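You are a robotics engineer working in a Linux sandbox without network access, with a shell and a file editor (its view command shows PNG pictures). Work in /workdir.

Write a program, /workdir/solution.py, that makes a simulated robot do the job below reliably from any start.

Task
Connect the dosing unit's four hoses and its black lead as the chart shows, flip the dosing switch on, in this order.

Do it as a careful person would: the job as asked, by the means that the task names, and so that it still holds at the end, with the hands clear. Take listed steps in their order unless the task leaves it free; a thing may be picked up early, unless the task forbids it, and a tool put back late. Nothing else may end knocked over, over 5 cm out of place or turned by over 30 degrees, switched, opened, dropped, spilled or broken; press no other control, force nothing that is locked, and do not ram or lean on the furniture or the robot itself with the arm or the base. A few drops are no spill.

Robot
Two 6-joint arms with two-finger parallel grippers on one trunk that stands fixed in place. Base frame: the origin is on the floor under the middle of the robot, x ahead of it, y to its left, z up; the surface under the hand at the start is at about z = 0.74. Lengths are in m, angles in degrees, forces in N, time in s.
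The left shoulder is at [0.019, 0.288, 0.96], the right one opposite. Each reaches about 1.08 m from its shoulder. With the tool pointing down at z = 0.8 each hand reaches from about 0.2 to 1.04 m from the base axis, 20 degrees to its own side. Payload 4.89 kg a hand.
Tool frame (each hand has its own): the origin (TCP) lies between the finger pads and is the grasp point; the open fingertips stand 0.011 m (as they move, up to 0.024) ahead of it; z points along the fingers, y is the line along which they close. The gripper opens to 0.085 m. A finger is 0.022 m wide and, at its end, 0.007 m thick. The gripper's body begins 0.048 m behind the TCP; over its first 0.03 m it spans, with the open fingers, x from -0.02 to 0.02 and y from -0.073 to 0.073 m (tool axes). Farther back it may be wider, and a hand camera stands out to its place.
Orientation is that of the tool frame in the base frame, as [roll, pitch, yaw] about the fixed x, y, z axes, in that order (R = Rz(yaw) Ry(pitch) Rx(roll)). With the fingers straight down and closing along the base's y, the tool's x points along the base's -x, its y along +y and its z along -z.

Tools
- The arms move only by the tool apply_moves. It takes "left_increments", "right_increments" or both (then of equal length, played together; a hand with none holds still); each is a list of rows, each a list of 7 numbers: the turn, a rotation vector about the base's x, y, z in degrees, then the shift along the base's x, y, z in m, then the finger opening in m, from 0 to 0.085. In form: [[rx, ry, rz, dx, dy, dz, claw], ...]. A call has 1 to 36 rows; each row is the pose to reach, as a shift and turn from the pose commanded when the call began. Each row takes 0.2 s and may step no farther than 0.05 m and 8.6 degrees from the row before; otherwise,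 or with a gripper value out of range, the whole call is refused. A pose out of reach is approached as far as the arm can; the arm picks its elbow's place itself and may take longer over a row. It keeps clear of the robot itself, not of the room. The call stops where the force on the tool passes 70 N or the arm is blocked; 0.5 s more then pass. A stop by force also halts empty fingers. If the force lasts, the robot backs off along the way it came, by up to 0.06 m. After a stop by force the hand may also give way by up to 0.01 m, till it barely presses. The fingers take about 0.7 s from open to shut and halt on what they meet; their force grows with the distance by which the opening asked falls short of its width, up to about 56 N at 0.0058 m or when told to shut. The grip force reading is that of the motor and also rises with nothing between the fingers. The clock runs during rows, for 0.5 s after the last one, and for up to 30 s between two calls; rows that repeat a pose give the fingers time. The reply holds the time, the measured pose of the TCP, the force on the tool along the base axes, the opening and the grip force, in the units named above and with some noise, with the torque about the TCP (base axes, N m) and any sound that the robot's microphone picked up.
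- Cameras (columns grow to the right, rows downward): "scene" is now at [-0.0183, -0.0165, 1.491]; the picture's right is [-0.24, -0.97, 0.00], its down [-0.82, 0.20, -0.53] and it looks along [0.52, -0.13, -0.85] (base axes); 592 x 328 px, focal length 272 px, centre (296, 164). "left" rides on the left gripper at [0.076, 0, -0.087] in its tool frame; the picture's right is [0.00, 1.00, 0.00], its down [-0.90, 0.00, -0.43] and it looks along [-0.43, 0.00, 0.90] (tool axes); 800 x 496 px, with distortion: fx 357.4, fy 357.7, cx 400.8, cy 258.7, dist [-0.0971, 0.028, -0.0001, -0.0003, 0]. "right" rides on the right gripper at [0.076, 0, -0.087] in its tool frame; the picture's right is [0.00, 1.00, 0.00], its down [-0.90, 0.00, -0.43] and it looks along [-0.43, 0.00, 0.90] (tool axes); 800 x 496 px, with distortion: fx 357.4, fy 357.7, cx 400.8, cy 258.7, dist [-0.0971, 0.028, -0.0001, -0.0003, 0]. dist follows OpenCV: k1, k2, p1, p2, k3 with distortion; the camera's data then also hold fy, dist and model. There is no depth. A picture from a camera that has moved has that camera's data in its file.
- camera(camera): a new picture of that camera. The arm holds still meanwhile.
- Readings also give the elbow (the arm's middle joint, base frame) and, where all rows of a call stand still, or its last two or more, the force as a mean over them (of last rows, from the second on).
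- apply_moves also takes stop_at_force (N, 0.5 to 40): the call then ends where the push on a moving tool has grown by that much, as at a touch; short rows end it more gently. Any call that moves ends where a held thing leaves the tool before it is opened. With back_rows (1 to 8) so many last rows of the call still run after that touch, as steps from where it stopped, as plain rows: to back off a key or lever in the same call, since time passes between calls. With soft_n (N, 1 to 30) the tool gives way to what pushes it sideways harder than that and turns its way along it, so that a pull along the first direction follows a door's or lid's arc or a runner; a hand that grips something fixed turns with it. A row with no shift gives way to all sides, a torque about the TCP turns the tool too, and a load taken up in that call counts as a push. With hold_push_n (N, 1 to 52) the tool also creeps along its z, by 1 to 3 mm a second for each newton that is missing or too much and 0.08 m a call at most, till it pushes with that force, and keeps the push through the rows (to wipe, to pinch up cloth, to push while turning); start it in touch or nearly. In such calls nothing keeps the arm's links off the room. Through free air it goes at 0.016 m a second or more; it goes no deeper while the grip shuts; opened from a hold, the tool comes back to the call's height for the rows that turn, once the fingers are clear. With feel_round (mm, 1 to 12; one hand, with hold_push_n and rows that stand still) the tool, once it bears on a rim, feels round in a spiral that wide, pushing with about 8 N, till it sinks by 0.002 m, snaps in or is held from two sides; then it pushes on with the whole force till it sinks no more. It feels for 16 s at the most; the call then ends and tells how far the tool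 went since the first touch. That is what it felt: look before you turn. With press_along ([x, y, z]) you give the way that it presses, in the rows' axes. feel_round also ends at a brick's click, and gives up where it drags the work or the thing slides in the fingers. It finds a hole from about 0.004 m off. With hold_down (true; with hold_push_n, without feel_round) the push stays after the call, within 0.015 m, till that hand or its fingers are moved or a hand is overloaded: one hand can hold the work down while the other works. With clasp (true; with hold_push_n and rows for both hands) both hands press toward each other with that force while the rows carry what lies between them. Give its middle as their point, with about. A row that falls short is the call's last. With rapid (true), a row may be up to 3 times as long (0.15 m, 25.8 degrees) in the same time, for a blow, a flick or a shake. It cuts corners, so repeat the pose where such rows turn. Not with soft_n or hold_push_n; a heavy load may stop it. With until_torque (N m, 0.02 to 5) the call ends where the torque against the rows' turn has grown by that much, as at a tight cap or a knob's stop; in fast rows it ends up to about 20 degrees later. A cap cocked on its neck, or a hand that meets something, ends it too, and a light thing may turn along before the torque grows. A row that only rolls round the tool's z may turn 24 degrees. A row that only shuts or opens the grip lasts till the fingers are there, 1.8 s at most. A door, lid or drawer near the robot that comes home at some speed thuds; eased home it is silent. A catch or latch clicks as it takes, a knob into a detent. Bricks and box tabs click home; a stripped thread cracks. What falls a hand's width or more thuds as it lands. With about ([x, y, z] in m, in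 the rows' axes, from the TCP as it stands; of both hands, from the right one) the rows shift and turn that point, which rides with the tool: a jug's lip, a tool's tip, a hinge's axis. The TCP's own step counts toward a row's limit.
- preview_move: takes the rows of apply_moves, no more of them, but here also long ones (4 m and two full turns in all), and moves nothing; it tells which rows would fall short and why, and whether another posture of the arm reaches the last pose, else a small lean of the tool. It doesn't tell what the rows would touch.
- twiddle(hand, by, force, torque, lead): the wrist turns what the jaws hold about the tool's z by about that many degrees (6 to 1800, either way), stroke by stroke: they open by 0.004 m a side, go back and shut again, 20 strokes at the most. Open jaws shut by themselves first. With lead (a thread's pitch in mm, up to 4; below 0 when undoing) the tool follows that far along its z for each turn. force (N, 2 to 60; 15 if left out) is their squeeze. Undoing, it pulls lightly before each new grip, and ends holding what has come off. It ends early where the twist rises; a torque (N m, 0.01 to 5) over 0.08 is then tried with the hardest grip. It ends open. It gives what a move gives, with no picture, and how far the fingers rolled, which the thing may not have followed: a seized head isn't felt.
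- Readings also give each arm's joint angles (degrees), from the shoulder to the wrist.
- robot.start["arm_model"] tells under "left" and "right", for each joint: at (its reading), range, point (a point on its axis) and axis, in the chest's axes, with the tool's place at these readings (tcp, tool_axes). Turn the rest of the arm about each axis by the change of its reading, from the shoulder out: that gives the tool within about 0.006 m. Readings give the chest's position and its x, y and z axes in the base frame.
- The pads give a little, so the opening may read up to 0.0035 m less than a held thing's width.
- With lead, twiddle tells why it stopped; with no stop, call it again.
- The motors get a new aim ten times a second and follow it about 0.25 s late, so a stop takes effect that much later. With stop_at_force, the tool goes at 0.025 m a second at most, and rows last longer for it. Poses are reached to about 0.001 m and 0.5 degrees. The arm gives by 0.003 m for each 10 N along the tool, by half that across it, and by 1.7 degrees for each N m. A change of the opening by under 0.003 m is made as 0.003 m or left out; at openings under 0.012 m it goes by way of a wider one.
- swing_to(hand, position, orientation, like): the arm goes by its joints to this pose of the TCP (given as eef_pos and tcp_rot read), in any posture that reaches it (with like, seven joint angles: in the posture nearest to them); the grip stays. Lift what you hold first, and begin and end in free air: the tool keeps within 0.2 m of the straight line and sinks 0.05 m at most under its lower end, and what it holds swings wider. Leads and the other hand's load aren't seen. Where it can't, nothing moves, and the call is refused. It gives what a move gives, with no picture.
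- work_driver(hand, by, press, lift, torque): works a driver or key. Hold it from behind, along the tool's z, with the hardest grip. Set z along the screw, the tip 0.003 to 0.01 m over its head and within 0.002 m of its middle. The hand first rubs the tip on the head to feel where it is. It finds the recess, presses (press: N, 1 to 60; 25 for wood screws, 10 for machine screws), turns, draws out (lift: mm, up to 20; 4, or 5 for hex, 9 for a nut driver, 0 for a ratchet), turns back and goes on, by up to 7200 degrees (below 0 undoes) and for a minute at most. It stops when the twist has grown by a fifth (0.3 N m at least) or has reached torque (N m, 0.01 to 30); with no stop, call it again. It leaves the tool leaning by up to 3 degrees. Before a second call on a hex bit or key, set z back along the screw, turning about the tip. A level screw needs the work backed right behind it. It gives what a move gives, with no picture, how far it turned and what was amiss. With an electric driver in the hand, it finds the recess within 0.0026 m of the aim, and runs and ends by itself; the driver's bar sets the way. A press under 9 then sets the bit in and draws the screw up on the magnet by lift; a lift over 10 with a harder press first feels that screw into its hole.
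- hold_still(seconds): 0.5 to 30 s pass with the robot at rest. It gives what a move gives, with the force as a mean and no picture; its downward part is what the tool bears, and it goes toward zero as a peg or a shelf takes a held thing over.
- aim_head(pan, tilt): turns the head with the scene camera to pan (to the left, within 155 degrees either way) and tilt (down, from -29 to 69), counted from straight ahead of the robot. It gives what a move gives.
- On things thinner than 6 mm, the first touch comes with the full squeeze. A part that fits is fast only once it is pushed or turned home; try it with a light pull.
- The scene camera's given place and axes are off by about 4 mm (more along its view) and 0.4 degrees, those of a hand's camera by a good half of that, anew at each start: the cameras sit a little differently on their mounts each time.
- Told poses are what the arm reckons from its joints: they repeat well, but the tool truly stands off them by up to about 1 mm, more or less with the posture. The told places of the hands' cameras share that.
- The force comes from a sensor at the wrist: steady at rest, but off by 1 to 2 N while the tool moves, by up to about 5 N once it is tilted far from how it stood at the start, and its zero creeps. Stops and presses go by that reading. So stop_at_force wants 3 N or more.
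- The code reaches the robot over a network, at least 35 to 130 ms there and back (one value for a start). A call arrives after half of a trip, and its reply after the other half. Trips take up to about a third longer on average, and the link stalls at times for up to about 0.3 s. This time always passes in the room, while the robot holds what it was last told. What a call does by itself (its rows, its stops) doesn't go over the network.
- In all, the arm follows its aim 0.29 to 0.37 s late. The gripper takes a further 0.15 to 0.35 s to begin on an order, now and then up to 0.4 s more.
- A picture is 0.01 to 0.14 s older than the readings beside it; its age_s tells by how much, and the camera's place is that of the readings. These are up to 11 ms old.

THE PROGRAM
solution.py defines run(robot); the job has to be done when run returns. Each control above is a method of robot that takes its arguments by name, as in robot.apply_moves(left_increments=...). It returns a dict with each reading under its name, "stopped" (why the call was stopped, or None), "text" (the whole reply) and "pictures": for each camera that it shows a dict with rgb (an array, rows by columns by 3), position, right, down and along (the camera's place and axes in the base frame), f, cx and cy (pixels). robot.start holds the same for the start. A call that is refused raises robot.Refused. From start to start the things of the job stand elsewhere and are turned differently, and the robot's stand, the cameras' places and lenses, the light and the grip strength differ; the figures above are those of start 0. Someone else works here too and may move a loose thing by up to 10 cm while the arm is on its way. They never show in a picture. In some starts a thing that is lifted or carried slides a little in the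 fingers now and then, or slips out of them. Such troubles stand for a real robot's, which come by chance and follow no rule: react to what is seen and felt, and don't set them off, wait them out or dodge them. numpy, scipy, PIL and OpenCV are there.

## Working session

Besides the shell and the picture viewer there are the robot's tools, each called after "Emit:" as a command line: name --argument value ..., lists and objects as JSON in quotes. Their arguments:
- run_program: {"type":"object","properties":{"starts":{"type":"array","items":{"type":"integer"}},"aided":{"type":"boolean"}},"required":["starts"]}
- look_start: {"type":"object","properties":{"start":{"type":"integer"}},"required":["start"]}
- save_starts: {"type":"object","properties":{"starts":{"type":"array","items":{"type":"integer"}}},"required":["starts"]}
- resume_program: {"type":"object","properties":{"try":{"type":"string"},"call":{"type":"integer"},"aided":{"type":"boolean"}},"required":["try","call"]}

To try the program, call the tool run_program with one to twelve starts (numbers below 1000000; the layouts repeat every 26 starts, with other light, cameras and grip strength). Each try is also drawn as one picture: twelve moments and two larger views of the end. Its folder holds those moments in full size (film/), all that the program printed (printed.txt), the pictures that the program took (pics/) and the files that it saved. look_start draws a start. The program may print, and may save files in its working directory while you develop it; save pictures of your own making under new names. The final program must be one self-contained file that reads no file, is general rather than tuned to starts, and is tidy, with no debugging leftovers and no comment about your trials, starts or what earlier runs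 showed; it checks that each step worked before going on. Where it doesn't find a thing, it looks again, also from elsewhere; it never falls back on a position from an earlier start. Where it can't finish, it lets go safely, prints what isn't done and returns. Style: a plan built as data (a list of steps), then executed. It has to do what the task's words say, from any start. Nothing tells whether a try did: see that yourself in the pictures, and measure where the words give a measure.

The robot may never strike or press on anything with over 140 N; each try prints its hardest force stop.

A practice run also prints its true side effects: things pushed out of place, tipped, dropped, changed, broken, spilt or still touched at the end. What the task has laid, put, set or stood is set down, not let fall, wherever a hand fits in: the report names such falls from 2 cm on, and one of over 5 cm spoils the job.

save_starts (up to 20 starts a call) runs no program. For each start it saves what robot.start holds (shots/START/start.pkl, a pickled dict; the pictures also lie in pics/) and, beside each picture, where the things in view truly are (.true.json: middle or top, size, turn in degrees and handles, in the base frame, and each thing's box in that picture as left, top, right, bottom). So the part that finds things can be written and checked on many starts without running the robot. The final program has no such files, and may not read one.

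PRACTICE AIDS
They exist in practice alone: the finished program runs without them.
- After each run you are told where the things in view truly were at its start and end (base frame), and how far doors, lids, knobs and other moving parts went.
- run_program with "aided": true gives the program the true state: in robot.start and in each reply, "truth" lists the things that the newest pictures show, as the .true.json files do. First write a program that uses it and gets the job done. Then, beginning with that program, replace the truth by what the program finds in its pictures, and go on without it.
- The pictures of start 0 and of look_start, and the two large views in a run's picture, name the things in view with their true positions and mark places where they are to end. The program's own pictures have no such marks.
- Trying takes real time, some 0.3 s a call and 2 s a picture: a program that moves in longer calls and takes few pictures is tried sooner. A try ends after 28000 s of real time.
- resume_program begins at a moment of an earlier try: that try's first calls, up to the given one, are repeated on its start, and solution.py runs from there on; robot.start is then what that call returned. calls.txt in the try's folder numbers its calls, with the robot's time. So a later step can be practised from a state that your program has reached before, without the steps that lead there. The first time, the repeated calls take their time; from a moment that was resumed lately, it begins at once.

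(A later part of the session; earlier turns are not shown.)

View /workdir/runs/026_start39/film.png

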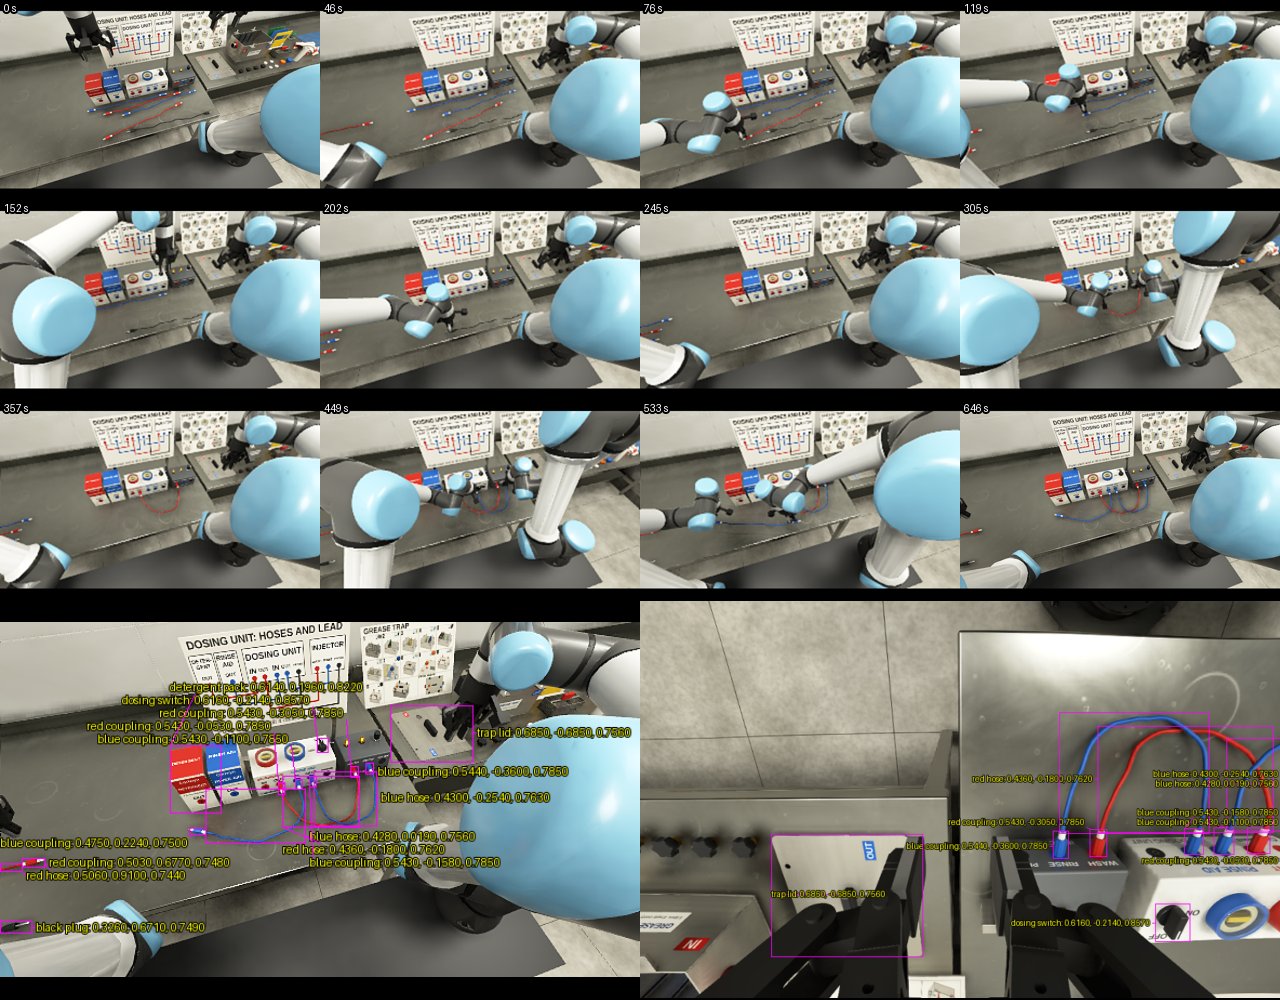

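```bash
cd /workdir && grep -nE '^(socket|held|pack|find_end)|camera' runs/026_start39/log.txt | tail -22 | cut -c1-200; echo; grep -hE '^held' runs/026_start*/log.txt | awk '{print}' | cut -c1-140 | head -130
```

```text
257:held left [-3.322   0.6064  0.    ] [-0.0069 -1.166  -0.0001] 0.5882360339164734
307:#233 camera left
309:#235 camera left
311:#237 camera left
314:#239 camera left
316:find_end blue [0.5666 0.6374 0.7485] [0.0051 0.0003 0.    ] -91 0.88
325:#247 camera left
327:#249 camera left
329:#251 camera left
332:#253 camera left
333:pack detergent pack OUT [0.0001 0.0001 0.    ] 0.747749388217926
334:pack rinse aid pack OUT [0.0003 0.     0.    ] 0.6973233819007874
337:#256 camera right
338:find_end blue [ 0.3374 -0.0984  0.7485] [0.0003 0.0055 0.    ] -97 0.69
339:#257 camera left
340:find_end blue [0.4625 0.3399 0.7485] [ 0.0033 -0.0022  0.    ] 70 0.83
347:#262 camera right
348:socket right rinse aid IN [0.0009 0.0002 0.    ] 0.7406235933303833
349:held right [ 2.7732 -0.0747  0.    ] [-0.0016 -0.3606 -0.    ] 0.5670850276947021
350:#263 camera left
351:socket left rinse aid pack OUT [0.0005 0.0003 0.    ] 0.7968525290489197
352:held left [-0.7814  2.1922  0.    ] [-0.4419  7.2034  0.0016] 0.2833159267902374

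held right [1.4232 0.1043 0.    ] [-0.0011  0.3038  0.    ] 0.48448291420936584
held left [-1.6023  0.4593  0.    ] [-0.0193  1.503   0.    ] 0.5496276617050171
held right [ 2.5298 -0.1157  0.    ] [-0.0102 -0.9502 -0.    ] 0.431478887796402
held left [-0.6563  0.2264  0.    ] [-0.0336  1.8839  0.0001] 0.4135473370552063
held right [ 1.3346 -0.2529  0.    ] [-0.    -0.087 -0.   ] 0.5148376226425171
held left [ 2.1745 -0.8311  0.    ] [-0.0303 -1.9664 -0.0001] 0.3837816119194031
held right [-0.5794 -0.5749  0.    ] [-0.0002 -0.1022  0.    ] 0.5976810455322266
held left [4.77   0.9502 0.    ] [-0.0212  1.4272  0.0001] 0.4092191457748413
held right [-3.3757  0.8667  0.    ] [-0.0433 -2.2484 -0.0002] 0.28767821192741394
held left [-1.5704 -1.111   0.    ] [-0.0061  0.838   0.    ] 0.4049862027168274
held right [ 2.8876 -0.1795  0.    ] [-0.0148 -1.1568 -0.    ] 0.48548614978790283
held left [-3.7966  0.0669  0.    ] [-0.0008 -0.312   0.    ] 0.5155240297317505
held right [ 3.2587 -0.8813  0.    ] [-0.0528 -2.3818 -0.0004] 0.45952463150024414
held left [-3.322   0.6064  0.    ] [-0.0069 -1.166  -0.0001] 0.5882360339164734
held right [ 2.7732 -0.0747  0.    ] [-0.0016 -0.3606 -0.    ] 0.5670850276947021
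held left [-0.7814  2.1922  0.    ] [-0.4419  7.2034  0.0016] 0.2833159267902374
held right [0.1198 0.2814 0.    ] [-0.0256 -1.5775  0.    ] 0.5097002983093262
held left [-0.861   0.1642  0.    ] [-0.0001 -0.4301 -0.    ] 0.5465741157531738
held right [-1.4608  0.2325  0.    ] [-0.0538 -2.3836 -0.0001] 0.5025977492332458
held left [-1.5855 -0.2871  0.    ] [0.0003 0.3227 0.    ] 0.5565682649612427
held right [2.155  0.5318 0.    ] [-0.0008 -0.1792 -0.    ] 0.44130009412765503
held left [-4.2849  0.2304  0.    ] [-0.0252  1.6011 -0.0001] 0.6100523471832275
held right [-0.0108 -0.1295  0.    ] [-0.0183 -1.3942  0.    ] 0.5028128027915955
held left [-2.1597  0.5079  0.    ] [-0.0217  1.4815  0.0001] 0.5475835204124451
held right [-5.3032  1.2986  0.    ] [-0.0111 -1.1736 -0.    ] 0.539962649345398
held left [-5.272  -1.0665  0.    ] [-0.0117  1.0091  0.    ] 0.41881197690963745
held right [-0.759   0.5722  0.    ] [-0.001  -0.1901  0.    ] 0.5284536480903625
held left [-0.8088  0.0987  0.    ] [-0.0006  0.2531 -0.    ] 0.4854484796524048
held right [-1.8941  0.1856  0.    ] [-0.0038 -0.7423  0.    ] 0.5344425439834595
held left [-0.6807  0.8398  0.    ] [-0.0928  3.1777  0.0003] 0.5032767057418823
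held right [-0.9764  0.2785  0.    ] [-0.0012 -0.5365 -0.    ] 0.5689635872840881
held left [-0.9828  0.8068  0.    ] [-0.1618  4.0499 -0.0003] 0.5343677401542664
held right [-1.4783  0.0231  0.    ] [-0.0161 -1.0774  0.    ] 0.6030546426773071
held left [-0.3455  1.0732  0.    ] [-0.0632  2.8564 -0.0001] 0.4923067092895508
held right [-6.266   1.1657  0.    ] [-0.0127 -1.2481 -0.0001] 0.4686508774757385
held left [-3.7555 -0.4918  0.    ] [-0.0403  2.2914 -0.0001] 0.34527504444122314
held right [-0.0056  0.1675  0.    ] [ 0.0008  0.1719 -0.    ] 0.47431451082229614
held left [0.7733 0.2222 0.    ] [-0.0228  1.4843  0.0001] 0.4492582082748413
held right [1.4779 0.0231 0.    ] [-0.0009 -0.1325 -0.    ] 0.46114110946655273
held left [0.6069 0.6555 0.    ] [-0.009   0.9197 -0.    ] 0.40784528851509094
held right [1.0637 0.084  0.    ] [ 0.0003 -0.6406 -0.    ] 0.5132666230201721
held left [1.1601 1.0536 0.    ] [-0.0922  3.1503 -0.0005] 0.4579313397407532
held right [-0.7431  0.2214  0.    ] [-0.0006 -0.6957  0.    ] 0.47834447026252747
held left [2.7155 0.6421 0.    ] [-0.0331  1.8305  0.0002] 0.42312976717948914
held right [-5.4898  1.0269  0.    ] [-0.015  -1.3088 -0.0001] 0.517054557800293
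held left [-1.2166 -0.6261  0.    ] [-0.0881  2.8355  0.0002] 0.24882440268993378
held right [-2.4371 -0.2745  0.    ] [-0.0036 -0.7268 -0.    ] 0.44234010577201843
held left [-2.2583  0.8865  0.    ] [-0.046   2.2965  0.0002] 0.6295388340950012
held right [ 0.3063 -0.0545  0.    ] [-0.0135 -1.3299 -0.    ] 0.48445865511894226
held left [-3.1199  0.1604  0.    ] [-0.0861  3.3702 -0.0002] 0.4612404704093933
held right [0.4333 0.0645 0.    ] [-0.0148  1.491  -0.    ] 0.4385719895362854
held left [-2.4478  0.5828  0.    ] [-0.0386  2.2057 -0.0001] 0.5810577869415283
held right [-0.8648 -0.1856  0.    ] [-0.0089 -0.8966  0.    ] 0.45246902108192444
held left [-2.132   0.5202  0.    ] [-0.0818  2.7745 -0.0001] 0.5627682209014893
held right [-6.0298  1.4912  0.    ] [-0.0063 -0.8517  0.    ] 0.5136310458183289
held left [-4.926  -1.3049  0.    ] [-0.0125  1.1377  0.    ] 0.4103739559650421
held right [0.218  0.0913 0.    ] [-0.001  -0.4729 -0.    ] 0.5198134779930115
held left [1.1674 0.0581 0.    ] [-0.0028  0.5806 -0.    ] 0.6272342205047607
held right [-1.2352 -0.1141  0.    ] [-0.0117 -0.7749 -0.    ] 0.514360249042511
held left [0.8004 0.2735 0.    ] [-0.0672  2.6224 -0.0001] 0.595572292804718
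held right [-0.2044  0.4952  0.    ] [ 0.0007  0.1898 -0.    ] 0.4965239465236664
held left [2.1508 0.6174 0.    ] [-0.074   3.0535  0.0001] 0.4838634133338928
held right [-2.1385  0.0075  0.    ] [-0.0346 -2.0468 -0.0001] 0.5417975187301636
held left [1.461  0.2593 0.    ] [-0.0075  1.2233  0.0001] 0.5938870310783386
held right [-3.1034  0.4148  0.    ] [-0.018 -1.234 -0.   ] 0.5973720550537109
held left [-3.2457 -0.9668  0.    ] [-0.0009  0.3047 -0.    ] 0.6487003564834595
held right [-1.5622  0.4817  0.    ] [-0.0032  0.496  -0.    ] 0.40922391414642334
held left [-2.2373  0.0172  0.    ] [-0.0277  1.7208 -0.    ] 0.25200724601745605
held right [ 3.9175 -1.0896  0.    ] [-0.1912 -4.2942 -0.0006] 0.17512664198875427
held left [-1.2623  0.1932  0.    ] [ 0.0002 -0.1991 -0.    ] 0.4984889328479767
held right [ 1.0193 -0.1874  0.    ] [-0.0176 -1.1208 -0.0001] 0.5751624703407288
held left [-1.2856  0.8128  0.    ] [-0.0551  2.2653  0.0004] 0.5726858377456665
held right [-0.0672 -0.3128  0.    ] [-0.0142 -1.1098 -0.0001] 0.5489248037338257
held left [1.6146 0.7858 0.    ] [-0.0031 -0.4179  0.    ] 0.44145870208740234
held right [-3.2202  0.4916  0.    ] [-0.0256 -1.5436 -0.    ] 0.3626495897769928
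held left [-4.0277 -0.8638  0.    ] [-0.0112  1.152   0.0001] 0.5385122895240784
held right [ 0.3439 -0.0695  0.    ] [-0.0005  0.145   0.    ] 0.5616390109062195
held left [-0.92   -1.6096  0.    ] [-0.1053 -3.2782  0.0002] 0.3833507001399994
held right [ 1.2317 -0.229   0.    ] [-0.0197 -1.6241  0.0001] 0.470253586769104
held left [ 2.4399 -0.3632  0.    ] [0.     0.1319 0.    ] 0.3338406980037689
held right [1.3837 0.0885 0.    ] [-0.0168 -1.1492 -0.    ] 0.49309438467025757
held left [1.8015 0.9015 0.    ] [-0.0252  1.6989 -0.    ] 0.3876809775829315
held right [3.1242 0.1919 0.    ] [0.0003 0.1735 0.    ] 0.1671013981103897
held left [0.0657 0.723  0.    ] [-0.0204  1.5088 -0.    ] 0.5135108232498169
held right [-2.2322 -0.2045  0.    ] [-0.0077 -0.9197 -0.    ] 0.4838412404060364
held left [-1.8823 -1.3805  0.    ] [-0.0163  1.1975  0.0001] 0.49058467149734497
held right [0.4644 0.0141 0.    ] [-0.0007 -0.4246 -0.    ] 0.5169480443000793
held left [-2.1742  0.4311  0.    ] [-0.0139  1.2031  0.    ] 0.4366583824157715
held right [ 0.6057 -0.2613  0.    ] [-0.0026 -0.7473 -0.    ] 0.4626290798187256
held left [-0.8087  1.0158  0.    ] [-0.0934  3.2928 -0.0003] 0.4347781836986542
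held right [-1.06   -0.3642  0.    ] [-0.0186 -1.1611 -0.    ] 0.522821843624115
held left [1.8775 0.5345 0.    ] [-0.0453  2.1071 -0.0001] 0.40451404452323914
held right [-0.4412  0.3895  0.    ] [-0.0032 -0.4254 -0.    ] 0.5001324415206909
held left [-1.9559  1.0964  0.    ] [-0.0644  2.528   0.0002] 0.5599672794342041
held right [-0.4559  0.42    0.    ] [-0.0009  0.1661  0.    ] 0.5333158373832703
held left [-1.681   1.1228  0.    ] [-0.0384  2.2832  0.0001] 0.592551589012146
held right [1.1409 0.732  0.    ] [-0.0036 -0.4432 -0.    ] 0.5534984469413757
held left [-3.5826  1.4614  0.    ] [-0.0727  3.1771 -0.0002] 0.574177622795105
held right [-0.49    0.1843  0.    ] [-0.0087 -0.9804  0.    ] 0.5442700386047363
held left [-1.7926  1.0354  0.    ] [-0.0525  2.7023 -0.0002] 0.5489476919174194
held right [-2.8374  0.1934  0.    ] [-0.0008 -0.1783 -0.    ] 0.6234790086746216
held left [-6.7814 -0.2226  0.    ] [-0.0669  2.5555  0.0003] 0.5423929691314697
held right [ 0.8696 -0.1872  0.    ] [-0.0444 -2.084  -0.0003] 0.4945489764213562
held left [-2.4014  0.1009  0.    ] [-0.0003 -0.154   0.    ] 0.5870577692985535
held right [ 1.4262 -0.3341  0.    ] [-0.0358 -1.931  -0.0001] 0.38667505979537964
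held left [-4.3173 -0.1346  0.    ] [-0.0104  0.7876 -0.    ] 0.6209365129470825
held right [ 1.4582 -0.6964  0.    ] [-0.0314 -1.8356 -0.    ] 0.43431809544563293
held left [-4.106   0.8327  0.    ] [-0.0655  2.7     0.0002] 0.5173047184944153
held right [ 1.3345 -0.9159  0.    ] [-0.0593 -2.7075  0.0003] 0.48202773928642273
held left [-2.038   0.7427  0.    ] [-0.0032  0.5668 -0.    ] 0.49162715673446655
held right [-2.0027 -0.051   0.    ] [-0.0394 -2.065   0.0001] 0.38502228260040283
held left [-6.7329 -0.9546  0.    ] [0.0014 0.3969 0.    ] 0.41761115193367004
```

```bash
cd /workdir && cat pic.py lib.py mont.py; a=$(python3 pic.py 026_start39 257); b=$(python3 pic.py 026_start39 263); c=$(python3 pic.py 026_start39 262); d=$(python3 pic.py 026_start38 $(grep -B1 'socket left rinse aid pack' runs/026_start38/log.txt | head -1 | sed 's/#//;s/ .*//')); python3 mont.py v/a.png 2 0.9 $a $b $c $d; sed -n 335,356p runs/026_start39/log.txt | cut -c1-220
```

```text
import glob,sys,os
def pics(run):
    d='/workdir/runs/'+run
    calls=[int(l.split()[0]) for l in open(d+'/calls.txt') if 'camera' in l]
    fs=[f for f in sorted(glob.glob(d+'/pics/*.png'),key=lambda f:int(os.path.basename(f).split('_')[0])) if not os.path.basename(f).startswith('000')]
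    return dict(zip(calls[::-1],fs[::-1]))
if __name__=='__main__':
    p=pics(sys.argv[1]); print(*[p[int(n)] for n in sys.argv[2:]])
import glob,json,os,sys,time
import numpy as np, cv2
np.set_printoptions(precision=4,suppress=True,linewidth=200)
exec(''.join(open(f).read() for f in sorted(glob.glob('/workdir/src/[a-y]_*.py'))))
from geo import load
from mont import mont
def V(f):
    p=load(f); v=View(p); v.bgr=p['rgb'][:,:,::-1].copy(); return v
def draw_end(im,v,e,col=(0,255,0),k=1):
    a,b,c=v.project(np.array([e.centre-COLLAR_END*e.axis,e.centre+TIP[e.colour]*e.axis,e.centre]))*k+(k-1)/2
    cv2.line(im,tuple(np.int32(a*16)),tuple(np.int32(b*16)),col,1,cv2.LINE_AA,4); cv2.circle(im,tuple(np.int32(b*16)),32,col,-1,cv2.LINE_AA,4)
    cv2.putText(im,'%.2f'%e.clarity,(int(c[0])-12,int(c[1])-10),0,0.4,(0,255,255),1)
def draw_hose(im,v,h,col):
    cv2.polylines(im,[np.int32(v.project(h.path))],False,col,1,cv2.LINE_AA)
    for e in h.ends: draw_end(im,v,e,col)
def log(*a): print(*a)
import cv2,sys,numpy as np
def mont(ims,cols,out,scale=1):
    ims=[cv2.imread(i) if isinstance(i,str) else i for i in ims]
    h=max(i.shape[0] for i in ims); w=max(i.shape[1] for i in ims)
    rows=(len(ims)+cols-1)//cols
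    M=np.zeros((rows*h,cols*w,3),np.uint8)
    for k,i in enumerate(ims):
        M[k//cols*h:k//cols*h+i.shape[0],k%cols*w:k%cols*w+i.shape[1]]=i
    if scale!=1: M=cv2.resize(M,None,fx=scale,fy=scale,interpolation=cv2.INTER_CUBIC if scale>1 else cv2.INTER_AREA)
    cv2.imwrite(out,M)
if __name__=='__main__':
    mont(sys.argv[4:],int(sys.argv[2]),sys.argv[1],float(sys.argv[3]))
#254 t527.7 rt733 l [0.4495, 0.3329, 0.9689] [-179.7, 23.2, -135.1] F[-0.4, 1.1, 0.7] w0.03
#255 t532.6 rt736 l [0.4542, 0.3286, 0.8278] [-180.0, 22.8, -109.3] F[0.3, 1.6, 0.5] w0.03 r [0.3383, -0.0905, 0.8272] [179.8, 22.8, 84.1] F[1.9, 0.6, -0.3] w0.0304
#256 camera right
find_end blue [ 0.3374 -0.0984  0.7485] [0.0003 0.0055 0.    ] -97 0.69
#257 camera left
find_end blue [0.4625 0.3399 0.7485] [ 0.0033 -0.0022  0.    ] 70 0.83
#258 t534.3 rt739 l [0.4576, 0.3265, 0.7891] [180.0, 22.8, -109.8] F[-0.1, 0.8, 0.5] w0.03 r [0.3386, -0.0841, 0.7896] [179.9, 23.3, 83.0] F[1.9, 0.0, 0.0] w0.0304
#259 t536.2 rt740 l [0.4576, 0.3263, 0.7677] [179.9, 23.3, -109.8] F[-0.3, 1.1, 0.8] w0.03 r [0.3398, -0.0842, 0.7673] [179.9, 22.8, 83.0] F[1.6, 0.3, 0.2] w0.0304
down right [ 0.0007  0.0001 -0.0001]
down left [-0.0001 -0.0002  0.0003]
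#260 t537.8 rt742 l [0.4576, 0.3263, 0.7676] [179.9, 23.3, -109.8] F[-0.2, 1.2, 0.8] w0.0168 r [0.3399, -0.0842, 0.7673] [179.9, 22.8, 83.0] F[1.4, 0.2, 0.5] w0.0168
#261 t542.7 rt753 l [0.4905, 0.1348, 0.8832] [180.0, 22.8, 179.9] F[-1.0, 1.6, 0.6] w0.0168 r [0.4894, -0.1515, 0.8833] [-179.8, 23.0, -180.0] F[0.6, 0.5, -0.5] w0.0168
#262 camera right
socket right rinse aid IN [0.0009 0.0002 0.    ] 0.7406235933303833
held right [ 2.7732 -0.0747  0.    ] [-0.0016 -0.3606 -0.    ] 0.5670850276947021
#263 camera left
socket left rinse aid pack OUT [0.0005 0.0003 0.    ] 0.7968525290489197
held left [-0.7814  2.1922  0.    ] [-0.4419  7.2034  0.0016] 0.2833159267902374
#264 t545.4 rt760 l [0.5015, 0.0951, 0.8038] [-180.0, 23.2, -180.0] F[-0.6, 1.3, 0.6] w0.0168 r [0.5023, -0.1098, 0.8034] [179.8, 23.0, -179.7] F[0.8, 0.3, -0.7] w0.0168
#265 t546.6 rt762 r [0.508, -0.1101, 0.8034] [179.8, 23.0, 179.8] F[0.7, 0.3, -0.8] w0.0168
#266 t547.7 rt763 r [0.5079, -0.11, 0.8034] [179.8, 23.0, 179.8] F[0.7, 0.1, -0.8] w0.0168
#267 t548.6 rt765 r [0.5103, -0.1099, 0.8034] [-179.6, 22.9, 180.0] F[0.6, 0.4, -0.5] w0.0168
```

View /workdir/v/a.png

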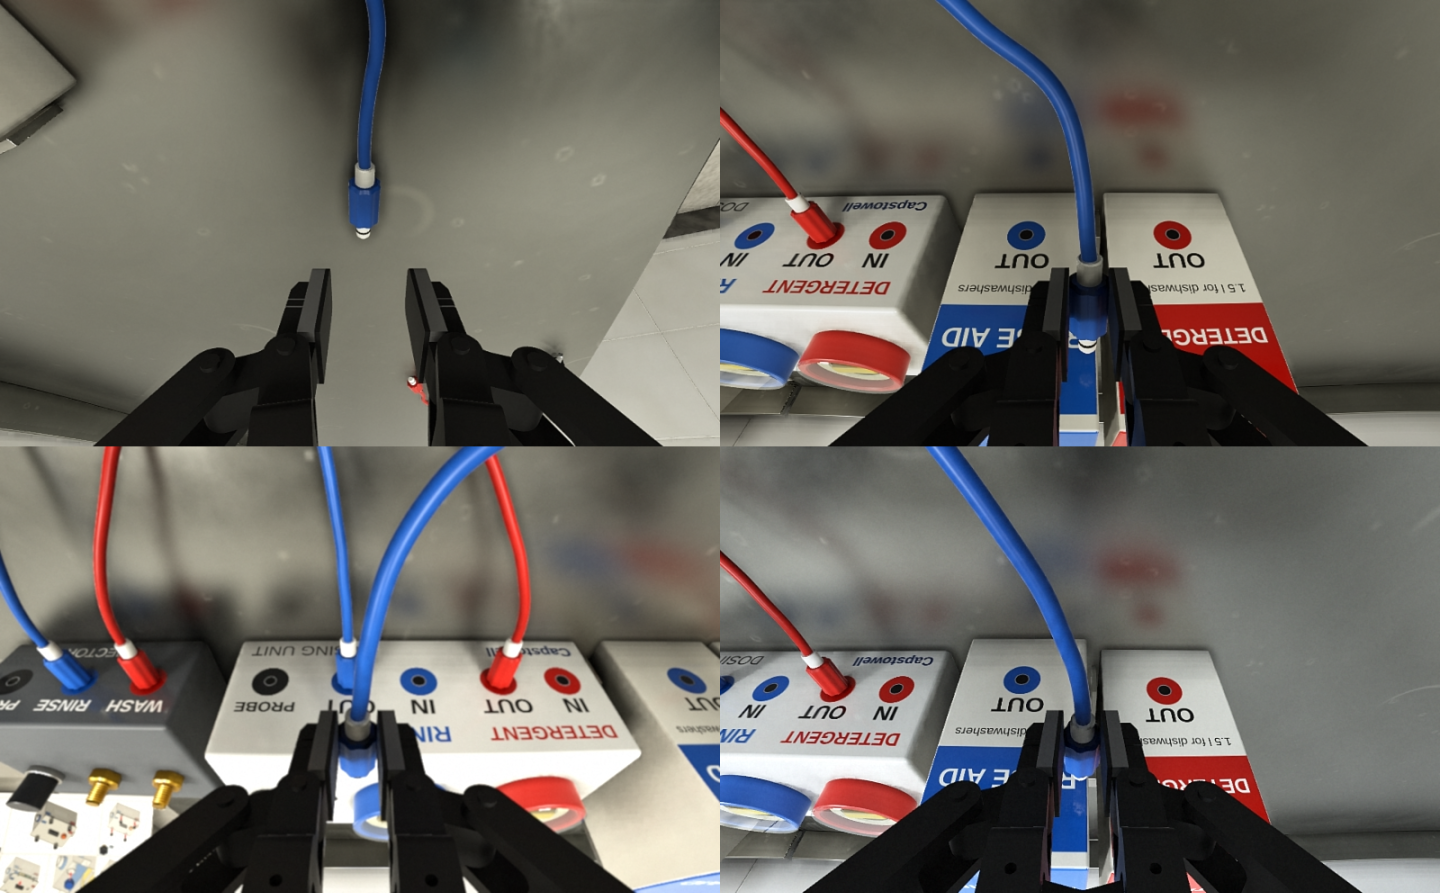

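```bash
cd /workdir && for s in 40 49 60 63; do echo "=========== $s"; grep -B5 -E '^TROUBLE' runs/026_start$s/log.txt | grep -v '^option' | cut -c1-250 | sed 's/right_joint.*//; s/| chest.*| stop/ stop/'; done
```

```text
=========== 40
#185 t390.3 rt549 r [0.3398, 0.0386, 0.9325] [-180.0, 23.2, 84.7] F[1.1, -0.5, 1.8] w0.03
#186 t394.6 rt556 r [0.4001, -0.5001, 1.0298] [-180.0, -0.2, 179.9] F[0.6, 0.7, 0.5] w0.03
#187 t397.0 rt562 l [0.4376, 0.3937, 0.8266] [179.9, 23.1, -100.1] F[-1.5, 0.1, -1.2] w0.0168
#188 t400.2 rt568 l [0.4372, 0.3942, 0.768] [179.9, 23.1, -100.1] F[-0.8, -0.1, -1.0] w0.0168
#189 t401.4 rt569 l [0.4373, 0.3942, 0.768] [179.9, 23.1, -100.1] F[-0.8, -0.3, -0.9] w0.0304
TROUBLE the left hand did not get where it was sent  | 
--
#286 t557.2 rt791 l [0.42, 0.3624, 0.9395] [-179.5, 22.9, -107.0] F[-1.6, -0.1, -0.6] w0.03
#287 t560.7 rt795 l [0.3997, 0.4995, 1.0299] [-179.9, 0.2, -179.9] F[-0.6, -0.2, -0.5] w0.03
#288 t565.3 rt804 r [0.3407, -0.2783, 0.8274] [-179.7, 23.0, 85.3] F[0.5, 0.2, 1.6] w0.0168
#289 t568.5 rt811 r [0.3408, -0.2785, 0.7678] [-179.7, 23.0, 85.3] F[0.9, -0.7, 1.9] w0.0168
#290 t569.8 rt812 r [0.3407, -0.2785, 0.7677] [-179.7, 23.0, 85.3] F[0.7, -0.6, 1.7] w0.0304
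TROUBLE the left hand did not get where it was sent .2 | 
=========== 49
#194 t443.8 rt601 r [0.3518, 0.0081, 0.939] [180.0, 22.9, 87.2] F[-1.0, -0.8, 0.4] w0.03
#195 t448.2 rt606 r [0.4002, -0.4999, 1.0294] [-180.0, 0.1, 179.8] F[-0.7, -0.1, 0.4] w0.03
#196 t450.8 rt611 l [0.4345, 0.3634, 0.8271] [-180.0, 22.7, -100.0] F[0.7, 0.6, 0.6] w0.0168
#197 t454.2 rt617 l [0.4342, 0.3636, 0.7675] [-180.0, 22.7, -100.0] F[0.7, 1.1, 1.5] w0.0168
#198 t455.6 rt619 l [0.4342, 0.3635, 0.7675] [179.9, 23.0, -100.0] F[0.7, 0.8, 1.6] w0.0304
TROUBLE the left hand did not get where it was sent 
=========== 60
#348 t697.3 rt999 r [0.3963, 0.0616, 0.9393] [-180.0, 22.7, 87.3] F[1.0, -0.1, -0.8] w0.03
#349 t701.8 rt1006 r [0.3998, -0.4995, 1.0298] [179.8, -0.2, -179.9] F[0.3, 0.8, 0.4] w0.03
#350 t704.4 rt1011 l [0.4368, 0.4116, 0.8275] [179.6, 23.1, -100.1] F[0.5, 0.1, 1.1] w0.0168
#351 t708.0 rt1019 l [0.4375, 0.4121, 0.7673] [179.6, 23.1, -100.1] F[0.6, -0.4, 1.6] w0.0168
#352 t709.4 rt1020 l [0.4374, 0.4121, 0.7673] [-179.9, 23.2, -99.8] F[0.7, -0.3, 1.4] w0.0304
TROUBLE the left hand did not get where it was sent .1 | 
--
#370 t749.2 rt1061 r [0.4063, 0.0168, 0.9382] [179.9, 22.9, 99.0] F[1.0, -0.2, -0.9] w0.03
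#371 t753.5 rt1068 r [0.3994, -0.4999, 1.03] [-179.8, 0.1, 179.9] F[-0.3, 0.6, 0.1] w0.03
#372 t756.1 rt1074 l [0.4372, 0.4418, 0.8275] [-179.7, 23.0, -100.1] F[0.9, 0.0, 0.9] w0.0168
#373 t759.7 rt1081 l [0.4376, 0.4417, 0.7679] [-179.7, 23.0, -100.1] F[1.1, 0.0, 1.9] w0.0168
#374 t761.1 rt1082 l [0.4377, 0.4417, 0.768] [179.8, 22.9, -100.3] F[1.1, -0.3, 1.4] w0.0304
TROUBLE the left hand did not get where it was sent 1 | 
--
#463 t921.7 rt1338 r [0.3936, 0.0429, 0.9388] [179.8, 23.0, 88.3] F[0.7, -0.4, 0.0] w0.03
#464 t925.9 rt1344 r [0.4002, -0.5001, 1.0302] [179.8, -0.2, 179.9] F[0.0, 0.3, 0.9] w0.03
#465 t928.7 rt1351 l [0.437, 0.4119, 0.8274] [-179.8, 23.1, -100.0] F[0.5, -0.2, 0.9] w0.0168
#466 t932.1 rt1359 l [0.4375, 0.412, 0.7677] [-179.9, 23.1, -100.0] F[1.4, 0.3, 2.9] w0.0168
#467 t933.7 rt1361 l [0.4374, 0.4119, 0.7672] [-179.9, 23.1, -100.0] F[1.1, 0.1, 1.2] w0.0304
TROUBLE the left hand did not get where it was sent ight_joint angles: [-35.8, -22.1, 0.0, 124.0, 101.7, 90.0, -35.7] | right_elbow: [-0.066, -0.3209, 1.3541] | left joints allow a turn about the tool's z of: [240.0, -100.0] | chest position: [-0.0, 
=========== 63
pinch blue behind 0.173 tilt 0 cost 0.44 [0.4156 0.0051 0.743 ]
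tube [0.416  0.0051 0.743 ] 0.9358244551047413
#32 t76.5 rt108 l [0.4159, 0.0057, 0.7863] [-180.0, -0.1, -97.3] F[0.3, 0.6, -0.3] w0.0152
#33 t78.4 rt111 l [0.4165, 0.0044, 0.768] [-179.9, -0.1, -97.3] F[-0.9, 0.4, 2.9] w0.0152 stopped in row 6 (left hand): the force on the tool changed by as much as was asked; the commanded pose now li
down left [ 0.0005 -0.0007  0.0035]
TROUBLE something is in the way of the left fingers .0]  stopped in row 6 (left hand): the force on the too
--
pinch blue behind 0.162 tilt 0 cost 0.47 [0.4179 0.0175 0.743 ]
tube [0.4179 0.0175 0.743 ] 0.9423246882793902
#42 t105.5 rt138 l [0.4177, 0.0174, 0.7867] [-179.7, 0.2, -95.7] F[-0.1, 0.2, 0.1] w0.0152
#43 t107.4 rt141 l [0.418, 0.0173, 0.7686] [-180.0, 0.1, -95.7] F[-0.5, 1.1, 2.7] w0.0147 stopped in row 6 (left hand): the force on the tool changed by as much as was asked; the commanded pose now li
down left [ 0.0001 -0.0002  0.0041]
TROUBLE something is in the way of the left fingers .0, -50.0]  stopped in row 6 (left hand): the force on the too
--
down left [-0.0001  0.0002 -0.0002]
#83 t219.8 rt320 l [0.4261, 0.2061, 0.7643] [180.0, -0.1, -76.8] F[0.2, 0.5, -0.6] w0.0045
#84 t222.7 rt327 l [0.4536, 0.4109, 0.8029] [-174.7, 1.1, -92.5] F[-0.2, 1.4, -1.1] w0.0045 stops so far: 1, the hardest at 77 N stopped in row 12 (left hand): the force on the tool passed its limit at 77 N (the readings are from after the
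#85 t225.2 rt332 l [0.4531, 0.411, 0.7648] [-174.8, 1.1, -92.5] F[0.1, 0.6, -0.5] w0.0045 stops so far: 1, the hardest at 77 N
#86 t226.7 rt335 l [0.453, 0.411, 0.7652] [-174.8, 1.0, -92.5] F[-0.3, 0.7, 0.6] w0.0304 stops so far: 1, the hardest at 77 N
TROUBLE the left hand did not get where it was sent 0.0, 124.3, 102.0, 90.0, -35.7] | right_elbow: [-0.0661, -0.3199, 1.353] | left joints allow a turn about the tool's z of: [240.0, -100.0] | chest position: [0.0001, -0.0, 0.96] | chest axes: [[1.0,
```

```bash
cd /workdir && grep -nE '^pack' runs/026_start59/log.txt | head -14; grep -hE '^pack' runs/026_start*/log.txt | awk '{print $2, $NF}' | sort -k1,1 -k2,2n | awk '{printf "%s:%.2f ", substr($1,1,1), $2}'; echo; grep -n 'force on the tool passed\|N on the tool\|stopped' runs/026_start63/log.txt | cut -c1-260 | head
```

```text
10:pack detergent pack OUT [-0.0011  0.0012  0.    ] 0.5445874333381653
11:pack rinse aid pack OUT [-0.001   0.0017  0.    ] 0.5194498896598816
319:pack detergent pack OUT [ 0.0001 -0.0001  0.    ] 0.5497392416000366
320:pack rinse aid pack OUT [ 0.0001 -0.0002  0.    ] 0.5126696825027466
415:pack detergent pack OUT [ 0.0001 -0.0002  0.    ] 0.5409553050994873
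416:pack rinse aid pack OUT [ 0.     -0.0002  0.    ] 0.3552515208721161
419:pack rinse aid pack OUT [0.0007 0.0002 0.    ] 0.35216331481933594
422:pack rinse aid pack OUT [-0.001  -0.0005  0.    ] 0.3882667124271393
433:pack detergent pack OUT [-0.0002  0.0001  0.    ] 0.5470621585845947
434:pack rinse aid pack OUT [-0.0002 -0.0002  0.    ] 0.35696667432785034
437:pack rinse aid pack OUT [0.0004 0.0003 0.    ] 0.36012008786201477
440:pack rinse aid pack OUT [-0.0008 -0.0003  0.    ] 0.3865337371826172
488:pack detergent pack OUT [-0.0002  0.0001  0.    ] 0.5466507077217102
489:pack rinse aid pack OUT [-0.0003 -0.      0.    ] 0.36264047026634216
d:0.54 d:0.54 d:0.54 d:0.54 d:0.55 d:0.55 d:0.55 d:0.55 d:0.55 d:0.55 d:0.64 d:0.64 d:0.65 d:0.65 d:0.65 d:0.65 d:0.66 d:0.66 d:0.66 d:0.67 d:0.68 d:0.68 d:0.68 d:0.68 d:0.68 d:0.69 d:0.69 d:0.70 d:0.70 d:0.70 d:0.70 d:0.70 d:0.70 d:0.70 d:0.71 d:0.71 d:0.71 d:0.74 d:0.74 d:0.74 d:0.75 d:0.75 d:0.75 d:0.75 d:0.77 r:0.35 r:0.35 r:0.35 r:0.35 r:0.36 r:0.36 r:0.36 r:0.36 r:0.36 r:0.36 r:0.36 r:0.36 r:0.36 r:0.36 r:0.36 r:0.36 r:0.38 r:0.39 r:0.39 r:0.39 r:0.39 r:0.39 r:0.39 r:0.39 r:0.40 r:0.42 r:0.42 r:0.42 r:0.42 r:0.43 r:0.43 r:0.43 r:0.43 r:0.44 r:0.46 r:0.47 r:0.51 r:0.52 r:0.60 r:0.61 r:0.61 r:0.61 r:0.62 r:0.62 r:0.62 r:0.63 r:0.63 r:0.63 r:0.64 r:0.64 r:0.64 r:0.65 r:0.66 r:0.66 r:0.66 r:0.66 r:0.70 r:0.70 r:0.70 r:0.71 r:0.71 
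52:#33 t78.4 rt111 l [0.4165, 0.0044, 0.768] [-179.9, -0.1, -97.3] F[-0.9, 0.4, 2.9] w0.0152 stopped in row 6 (left hand): the force on the tool changed by as much as was asked; the commanded pose now li
54:TROUBLE something is in the way of the left fingers .0] | chest position: [0.0001, -0.0, 0.96] | chest axes: [[1.0, 0.0, 0.0001], [0.0, 1.0, 0.0], [-0.0001, 0.0, 1.0]] | head pan, tilt: [7.1, 57.7] | stopped in row 6 (left hand): the force on the tool chang
71:#43 t107.4 rt141 l [0.418, 0.0173, 0.7686] [-180.0, 0.1, -95.7] F[-0.5, 1.1, 2.7] w0.0147 stopped in row 6 (left hand): the force on the tool changed by as much as was asked; the commanded pose now li
73:TROUBLE something is in the way of the left fingers .0, -50.0] | chest position: [0.0001, -0.0, 0.96] | chest axes: [[1.0, 0.0, 0.0], [0.0, 1.0, 0.0], [0.0, 0.0, 1.0]] | head pan, tilt: [7.1, 57.7] | stopped in row 6 (left hand): the force on the tool chang
116:#71 t190.2 rt277 l [0.57, 1.1023, 0.7756] [-179.9, 0.0, -90.0] F[-0.2, 0.3, 2.5] w0.0163 stopped in row 4 (left hand): the force on the tool changed by as much as was asked; the commanded pose now li
135:#84 t222.7 rt327 l [0.4536, 0.4109, 0.8029] [-174.7, 1.1, -92.5] F[-0.2, 1.4, -1.1] w0.0045 stops so far: 1, the hardest at 77 N stopped in row 12 (left hand): the force on the tool passed its limit at 77 N (the readings are from after the
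```

```bash
cd /workdir && for s in 40 49 60; do echo "=========== $s"; grep -B12 -E '^TROUBLE' runs/026_start$s/log.txt | grep -E '^#.* l .* r |^--|^socket|^held|^push' | cut -c1-330 ; done; echo; sed -n 122,136p runs/026_start63/log.txt | cut -c1-260; grep -E '^8[34] ' runs/026_start63/calls.txt | cut -c1-400
```

```text
=========== 40
#180 t382.8 rt539 l [0.4405, 0.4231, 0.789] [180.0, 22.8, -105.8] F[-1.9, -0.6, -0.6] w0.03 r [0.3391, 0.003, 0.7895] [179.7, 22.9, 84.5] F[0.7, -0.6, 2.2] w0.03
#181 t384.6 rt541 l [0.4409, 0.4233, 0.7673] [180.0, 22.8, -106.3] F[-1.1, -0.2, -0.2] w0.03 r [0.3385, 0.0038, 0.767] [-179.7, 23.0, 84.8] F[1.1, -0.5, 2.1] w0.03
#182 t386.0 rt543 l [0.4409, 0.4234, 0.7673] [180.0, 22.8, -106.3] F[-1.2, 0.0, -0.2] w0.0168 r [0.3385, 0.0038, 0.767] [-179.7, 23.0, 84.8] F[1.1, -0.5, 2.2] w0.0168
#183 t387.5 rt546 l [0.4409, 0.4118, 0.8773] [-179.9, 23.4, -106.4] F[-2.0, -0.7, -0.2] w0.0168 r [0.3376, 0.0152, 0.8776] [-180.0, 23.2, 84.7] F[0.7, -0.3, 1.5] w0.0 stopped in row 4 (right hand): the held thing left the tool; the commanded pose is now the measured one
--
#281 t549.8 rt780 l [0.4305, 0.4058, 0.7898] [-179.9, 22.7, -104.2] F[-1.7, -0.2, -0.3] w0.03 r [0.3393, -0.0169, 0.7893] [179.9, 22.9, 83.7] F[0.7, -0.3, 2.2] w0.03
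#282 t551.6 rt782 l [0.4299, 0.4046, 0.7673] [179.9, 23.2, -104.3] F[-1.1, -0.4, -0.2] w0.03 r [0.3383, -0.0166, 0.7674] [179.9, 22.9, 83.7] F[1.1, -0.5, 2.0] w0.03
#283 t553.1 rt784 l [0.4299, 0.4045, 0.7673] [179.9, 23.2, -104.3] F[-1.5, -0.4, -0.4] w0.0168 r [0.3383, -0.0167, 0.7674] [179.9, 22.9, 83.7] F[1.1, -0.5, 2.1] w0.0168
#284 t554.6 rt787 l [0.4273, 0.3844, 0.8843] [-179.5, 22.9, -107.0] F[-1.2, -0.2, -0.4] w0.0 r [0.353, -0.0142, 0.8836] [-179.8, 23.0, 89.7] F[0.4, -0.1, 2.1] w0.0168 heard: thud stopped in row 6 (left hand): the held thing left the tool; the commanded pose is now the measured one
=========== 49
#189 t435.4 rt590 l [0.4364, 0.4135, 0.7896] [179.9, 22.9, -104.7] F[1.1, 1.0, 1.3] w0.03 r [0.341, -0.0087, 0.7893] [-180.0, 23.1, 81.9] F[-1.1, -0.5, 0.5] w0.0304
#190 t437.4 rt592 l [0.4366, 0.4136, 0.7672] [179.9, 22.9, -104.7] F[1.0, 0.8, 0.7] w0.03 r [0.3405, -0.0088, 0.7675] [-179.9, 22.9, 82.2] F[-0.9, -0.6, 0.8] w0.0304
#191 t439.0 rt594 l [0.4366, 0.4136, 0.7672] [179.9, 22.9, -104.7] F[1.1, 1.0, 0.8] w0.0168 r [0.3405, -0.0087, 0.7676] [-179.9, 22.9, 82.2] F[-0.8, -0.5, 0.9] w0.0168
#192 t440.9 rt598 l [0.4349, 0.3842, 0.8833] [-179.7, 23.1, -106.3] F[1.0, 1.0, -0.2] w0.0168 r [0.3512, -0.0151, 0.8833] [180.0, 22.9, 87.1] F[-1.2, -0.2, 0.1] w0.0 stopped in row 5 (right hand): the held thing left the tool; the commanded pose is now the measured one
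=========== 60
#343 t688.9 rt988 l [0.4589, 0.4589, 0.7894] [179.7, 22.9, -99.6] F[1.1, -0.4, 0.8] w0.03 r [0.3901, 0.0294, 0.7902] [179.7, 23.0, 84.1] F[0.6, -0.2, -0.8] w0.03
#344 t690.9 rt990 l [0.459, 0.4587, 0.7674] [-179.8, 23.0, -99.9] F[1.0, -0.6, 1.0] w0.03 r [0.3901, 0.0286, 0.7666] [-179.7, 23.1, 84.3] F[1.0, -0.1, -0.3] w0.03
#345 t692.5 rt992 l [0.459, 0.4587, 0.7674] [-179.8, 23.0, -99.9] F[1.1, -0.6, 1.2] w0.0168 r [0.3901, 0.0287, 0.7668] [-179.7, 23.1, 84.3] F[1.5, -0.1, 0.6] w0.0168
#346 t694.1 rt995 l [0.4593, 0.445, 0.8834] [179.8, 23.0, -101.6] F[0.8, -0.7, 0.5] w0.0168 r [0.3951, 0.0388, 0.8838] [-180.0, 22.7, 87.3] F[1.0, -0.4, -1.1] w0.0 stopped in row 5 (right hand): the held thing left the tool; the commanded pose is now the measured one
--
#365 t740.7 rt1050 l [0.436, 0.4119, 0.7891] [-179.9, 22.8, -100.2] F[1.3, -0.2, 1.1] w0.0304 r [0.3828, -0.0188, 0.7898] [-179.8, 23.1, 85.1] F[0.7, 0.0, -0.1] w0.03
#366 t742.7 rt1051 l [0.4357, 0.4128, 0.7679] [-179.9, 22.9, -100.1] F[1.0, 0.1, 1.2] w0.0304 r [0.3831, -0.0185, 0.7675] [-179.8, 23.1, 85.1] F[1.0, -0.5, -0.2] w0.03
#367 t744.3 rt1053 l [0.4358, 0.4129, 0.7679] [-179.9, 22.9, -99.6] F[0.8, -0.1, 1.2] w0.0168 r [0.3831, -0.0185, 0.7675] [-179.8, 23.1, 85.1] F[0.8, -0.2, -0.3] w0.0168
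#368 t746.2 rt1058 l [0.4415, 0.3994, 0.8833] [179.7, 23.1, -108.0] F[0.7, 0.1, 0.5] w0.0168 r [0.4099, -0.0063, 0.8831] [179.9, 22.9, 99.0] F[0.8, 0.2, -0.9] w0.0 heard: thud stopped in row 7 (right hand): the held thing left the tool; the commanded pose is now the measured one
--
#458 t912.9 rt1326 l [0.4209, 0.4516, 0.7888] [179.9, 23.2, -92.6] F[1.9, -0.5, 1.1] w0.03 r [0.3882, 0.0199, 0.7895] [-179.8, 23.0, 84.8] F[0.8, -0.2, 0.0] w0.0304
#459 t914.9 rt1327 l [0.4214, 0.4517, 0.7678] [179.9, 23.2, -92.6] F[1.0, -0.4, 1.2] w0.03 r [0.3885, 0.0198, 0.7675] [-179.9, 22.9, 85.2] F[0.3, -0.5, 0.1] w0.0304
#460 t916.5 rt1329 l [0.4214, 0.4517, 0.7678] [179.9, 23.2, -92.6] F[1.0, -0.4, 1.4] w0.0168 r [0.3886, 0.0198, 0.7676] [-179.9, 22.9, 85.2] F[0.6, -0.9, 0.4] w0.0168
#461 t918.3 rt1334 l [0.4228, 0.4265, 0.8835] [-179.8, 22.8, -94.6] F[1.1, -0.3, 1.0] w0.0168 r [0.3933, 0.0191, 0.8837] [179.8, 23.0, 88.3] F[0.5, -0.3, -0.3] w0.0 stopped in row 5 (right hand): the held thing left the tool; the commanded pose is now the measured one

#77 t203.8 rt290 l [0.4306, 0.0131, 1.0302] [179.7, -12.1, -180.0] F[0.0, 0.3, 0.0] w0.0301 r [0.4002, -0.5, 1.0297] [-180.0, 0.0, 179.9] F[0.0, 0.2, 0.1] w0.0851
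#78 camera left
map 6 [('red', [([0.535, 0.639], -96), ([0.569, 1.1], 90)]), ('red', [([0.338, -0.118], -97), ([0.412, 0.336], 83)]), ('blue', [([0.437, 0.673], -91), ([0.445, 1.136], 95)]), ('blue', [([0.483, -0.137], -81), ([0.393, 0.314], 106)]), ('black', [([0.323, 0.677]
option red [0.4088 0.3125 0.743 ] cover 1.0 [np.float64(1.34), np.float64(1.35), np.float64(1.37), np.float64(1.4)]
option blue [0.3996 0.2916 0.743 ] cover 0.0 [np.float64(0.28), np.float64(0.31), np.float64(0.34), np.float64(0.37)]
#79 t215.1 rt313 l [0.4236, 0.2054, 0.8244] [-179.9, 0.2, -74.4] F[0.4, 0.9, -0.4] w0.0301
#80 camera left
pinch blue behind 0.113 tilt 0 cost 0.28 [0.4232 0.205  0.743 ]
tube [0.4263 0.2059 0.743 ] 0.8703553202109525
#81 t216.5 rt315 l [0.4259, 0.2054, 0.7868] [-180.0, -0.1, -77.4] F[0.0, 0.1, 0.2] w0.0152
#82 t218.4 rt317 l [0.4262, 0.2061, 0.7643] [-180.0, -0.1, -77.4] F[0.4, 0.6, -0.7] w0.0152
down left [-0.0001  0.0002 -0.0002]
#83 t219.8 rt320 l [0.4261, 0.2061, 0.7643] [180.0, -0.1, -76.8] F[0.2, 0.5, -0.6] w0.0045
#84 t222.7 rt327 l [0.4536, 0.4109, 0.8029] [-174.7, 1.1, -92.5] F[-0.2, 1.4, -1.1] w0.0045 stops so far: 1, the hardest at 77 N stopped in row 12 (left hand): the force on the tool passed its limit at 77 N (the readings are from after the
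#85 t225.2 rt332 l [0.4531, 0.411, 0.7648] [-174.8, 1.1, -92.5] F[0.1, 0.6, -0.5] w0.0045 stops so far: 1, the hardest at 77 N
83 219.8 s apply_moves
84 222.7 s apply_moves
```

```bash
cd /workdir && n=$(head -135 runs/026_start63/log.txt | grep '^map' | tail -1 | awk '{print $2}'); echo $n; a=$(python3 pic.py 026_start63 $(head -135 runs/026_start63/log.txt | grep camera | tail -1 | sed 's/#//;s/ .*//')); python3 mont.py v/a.png 1 1.3 runs/026_start63/map$(printf %02d $n).png runs/026_start63/map$(printf %02d $((n+1))).png $a
```

```text
6
```

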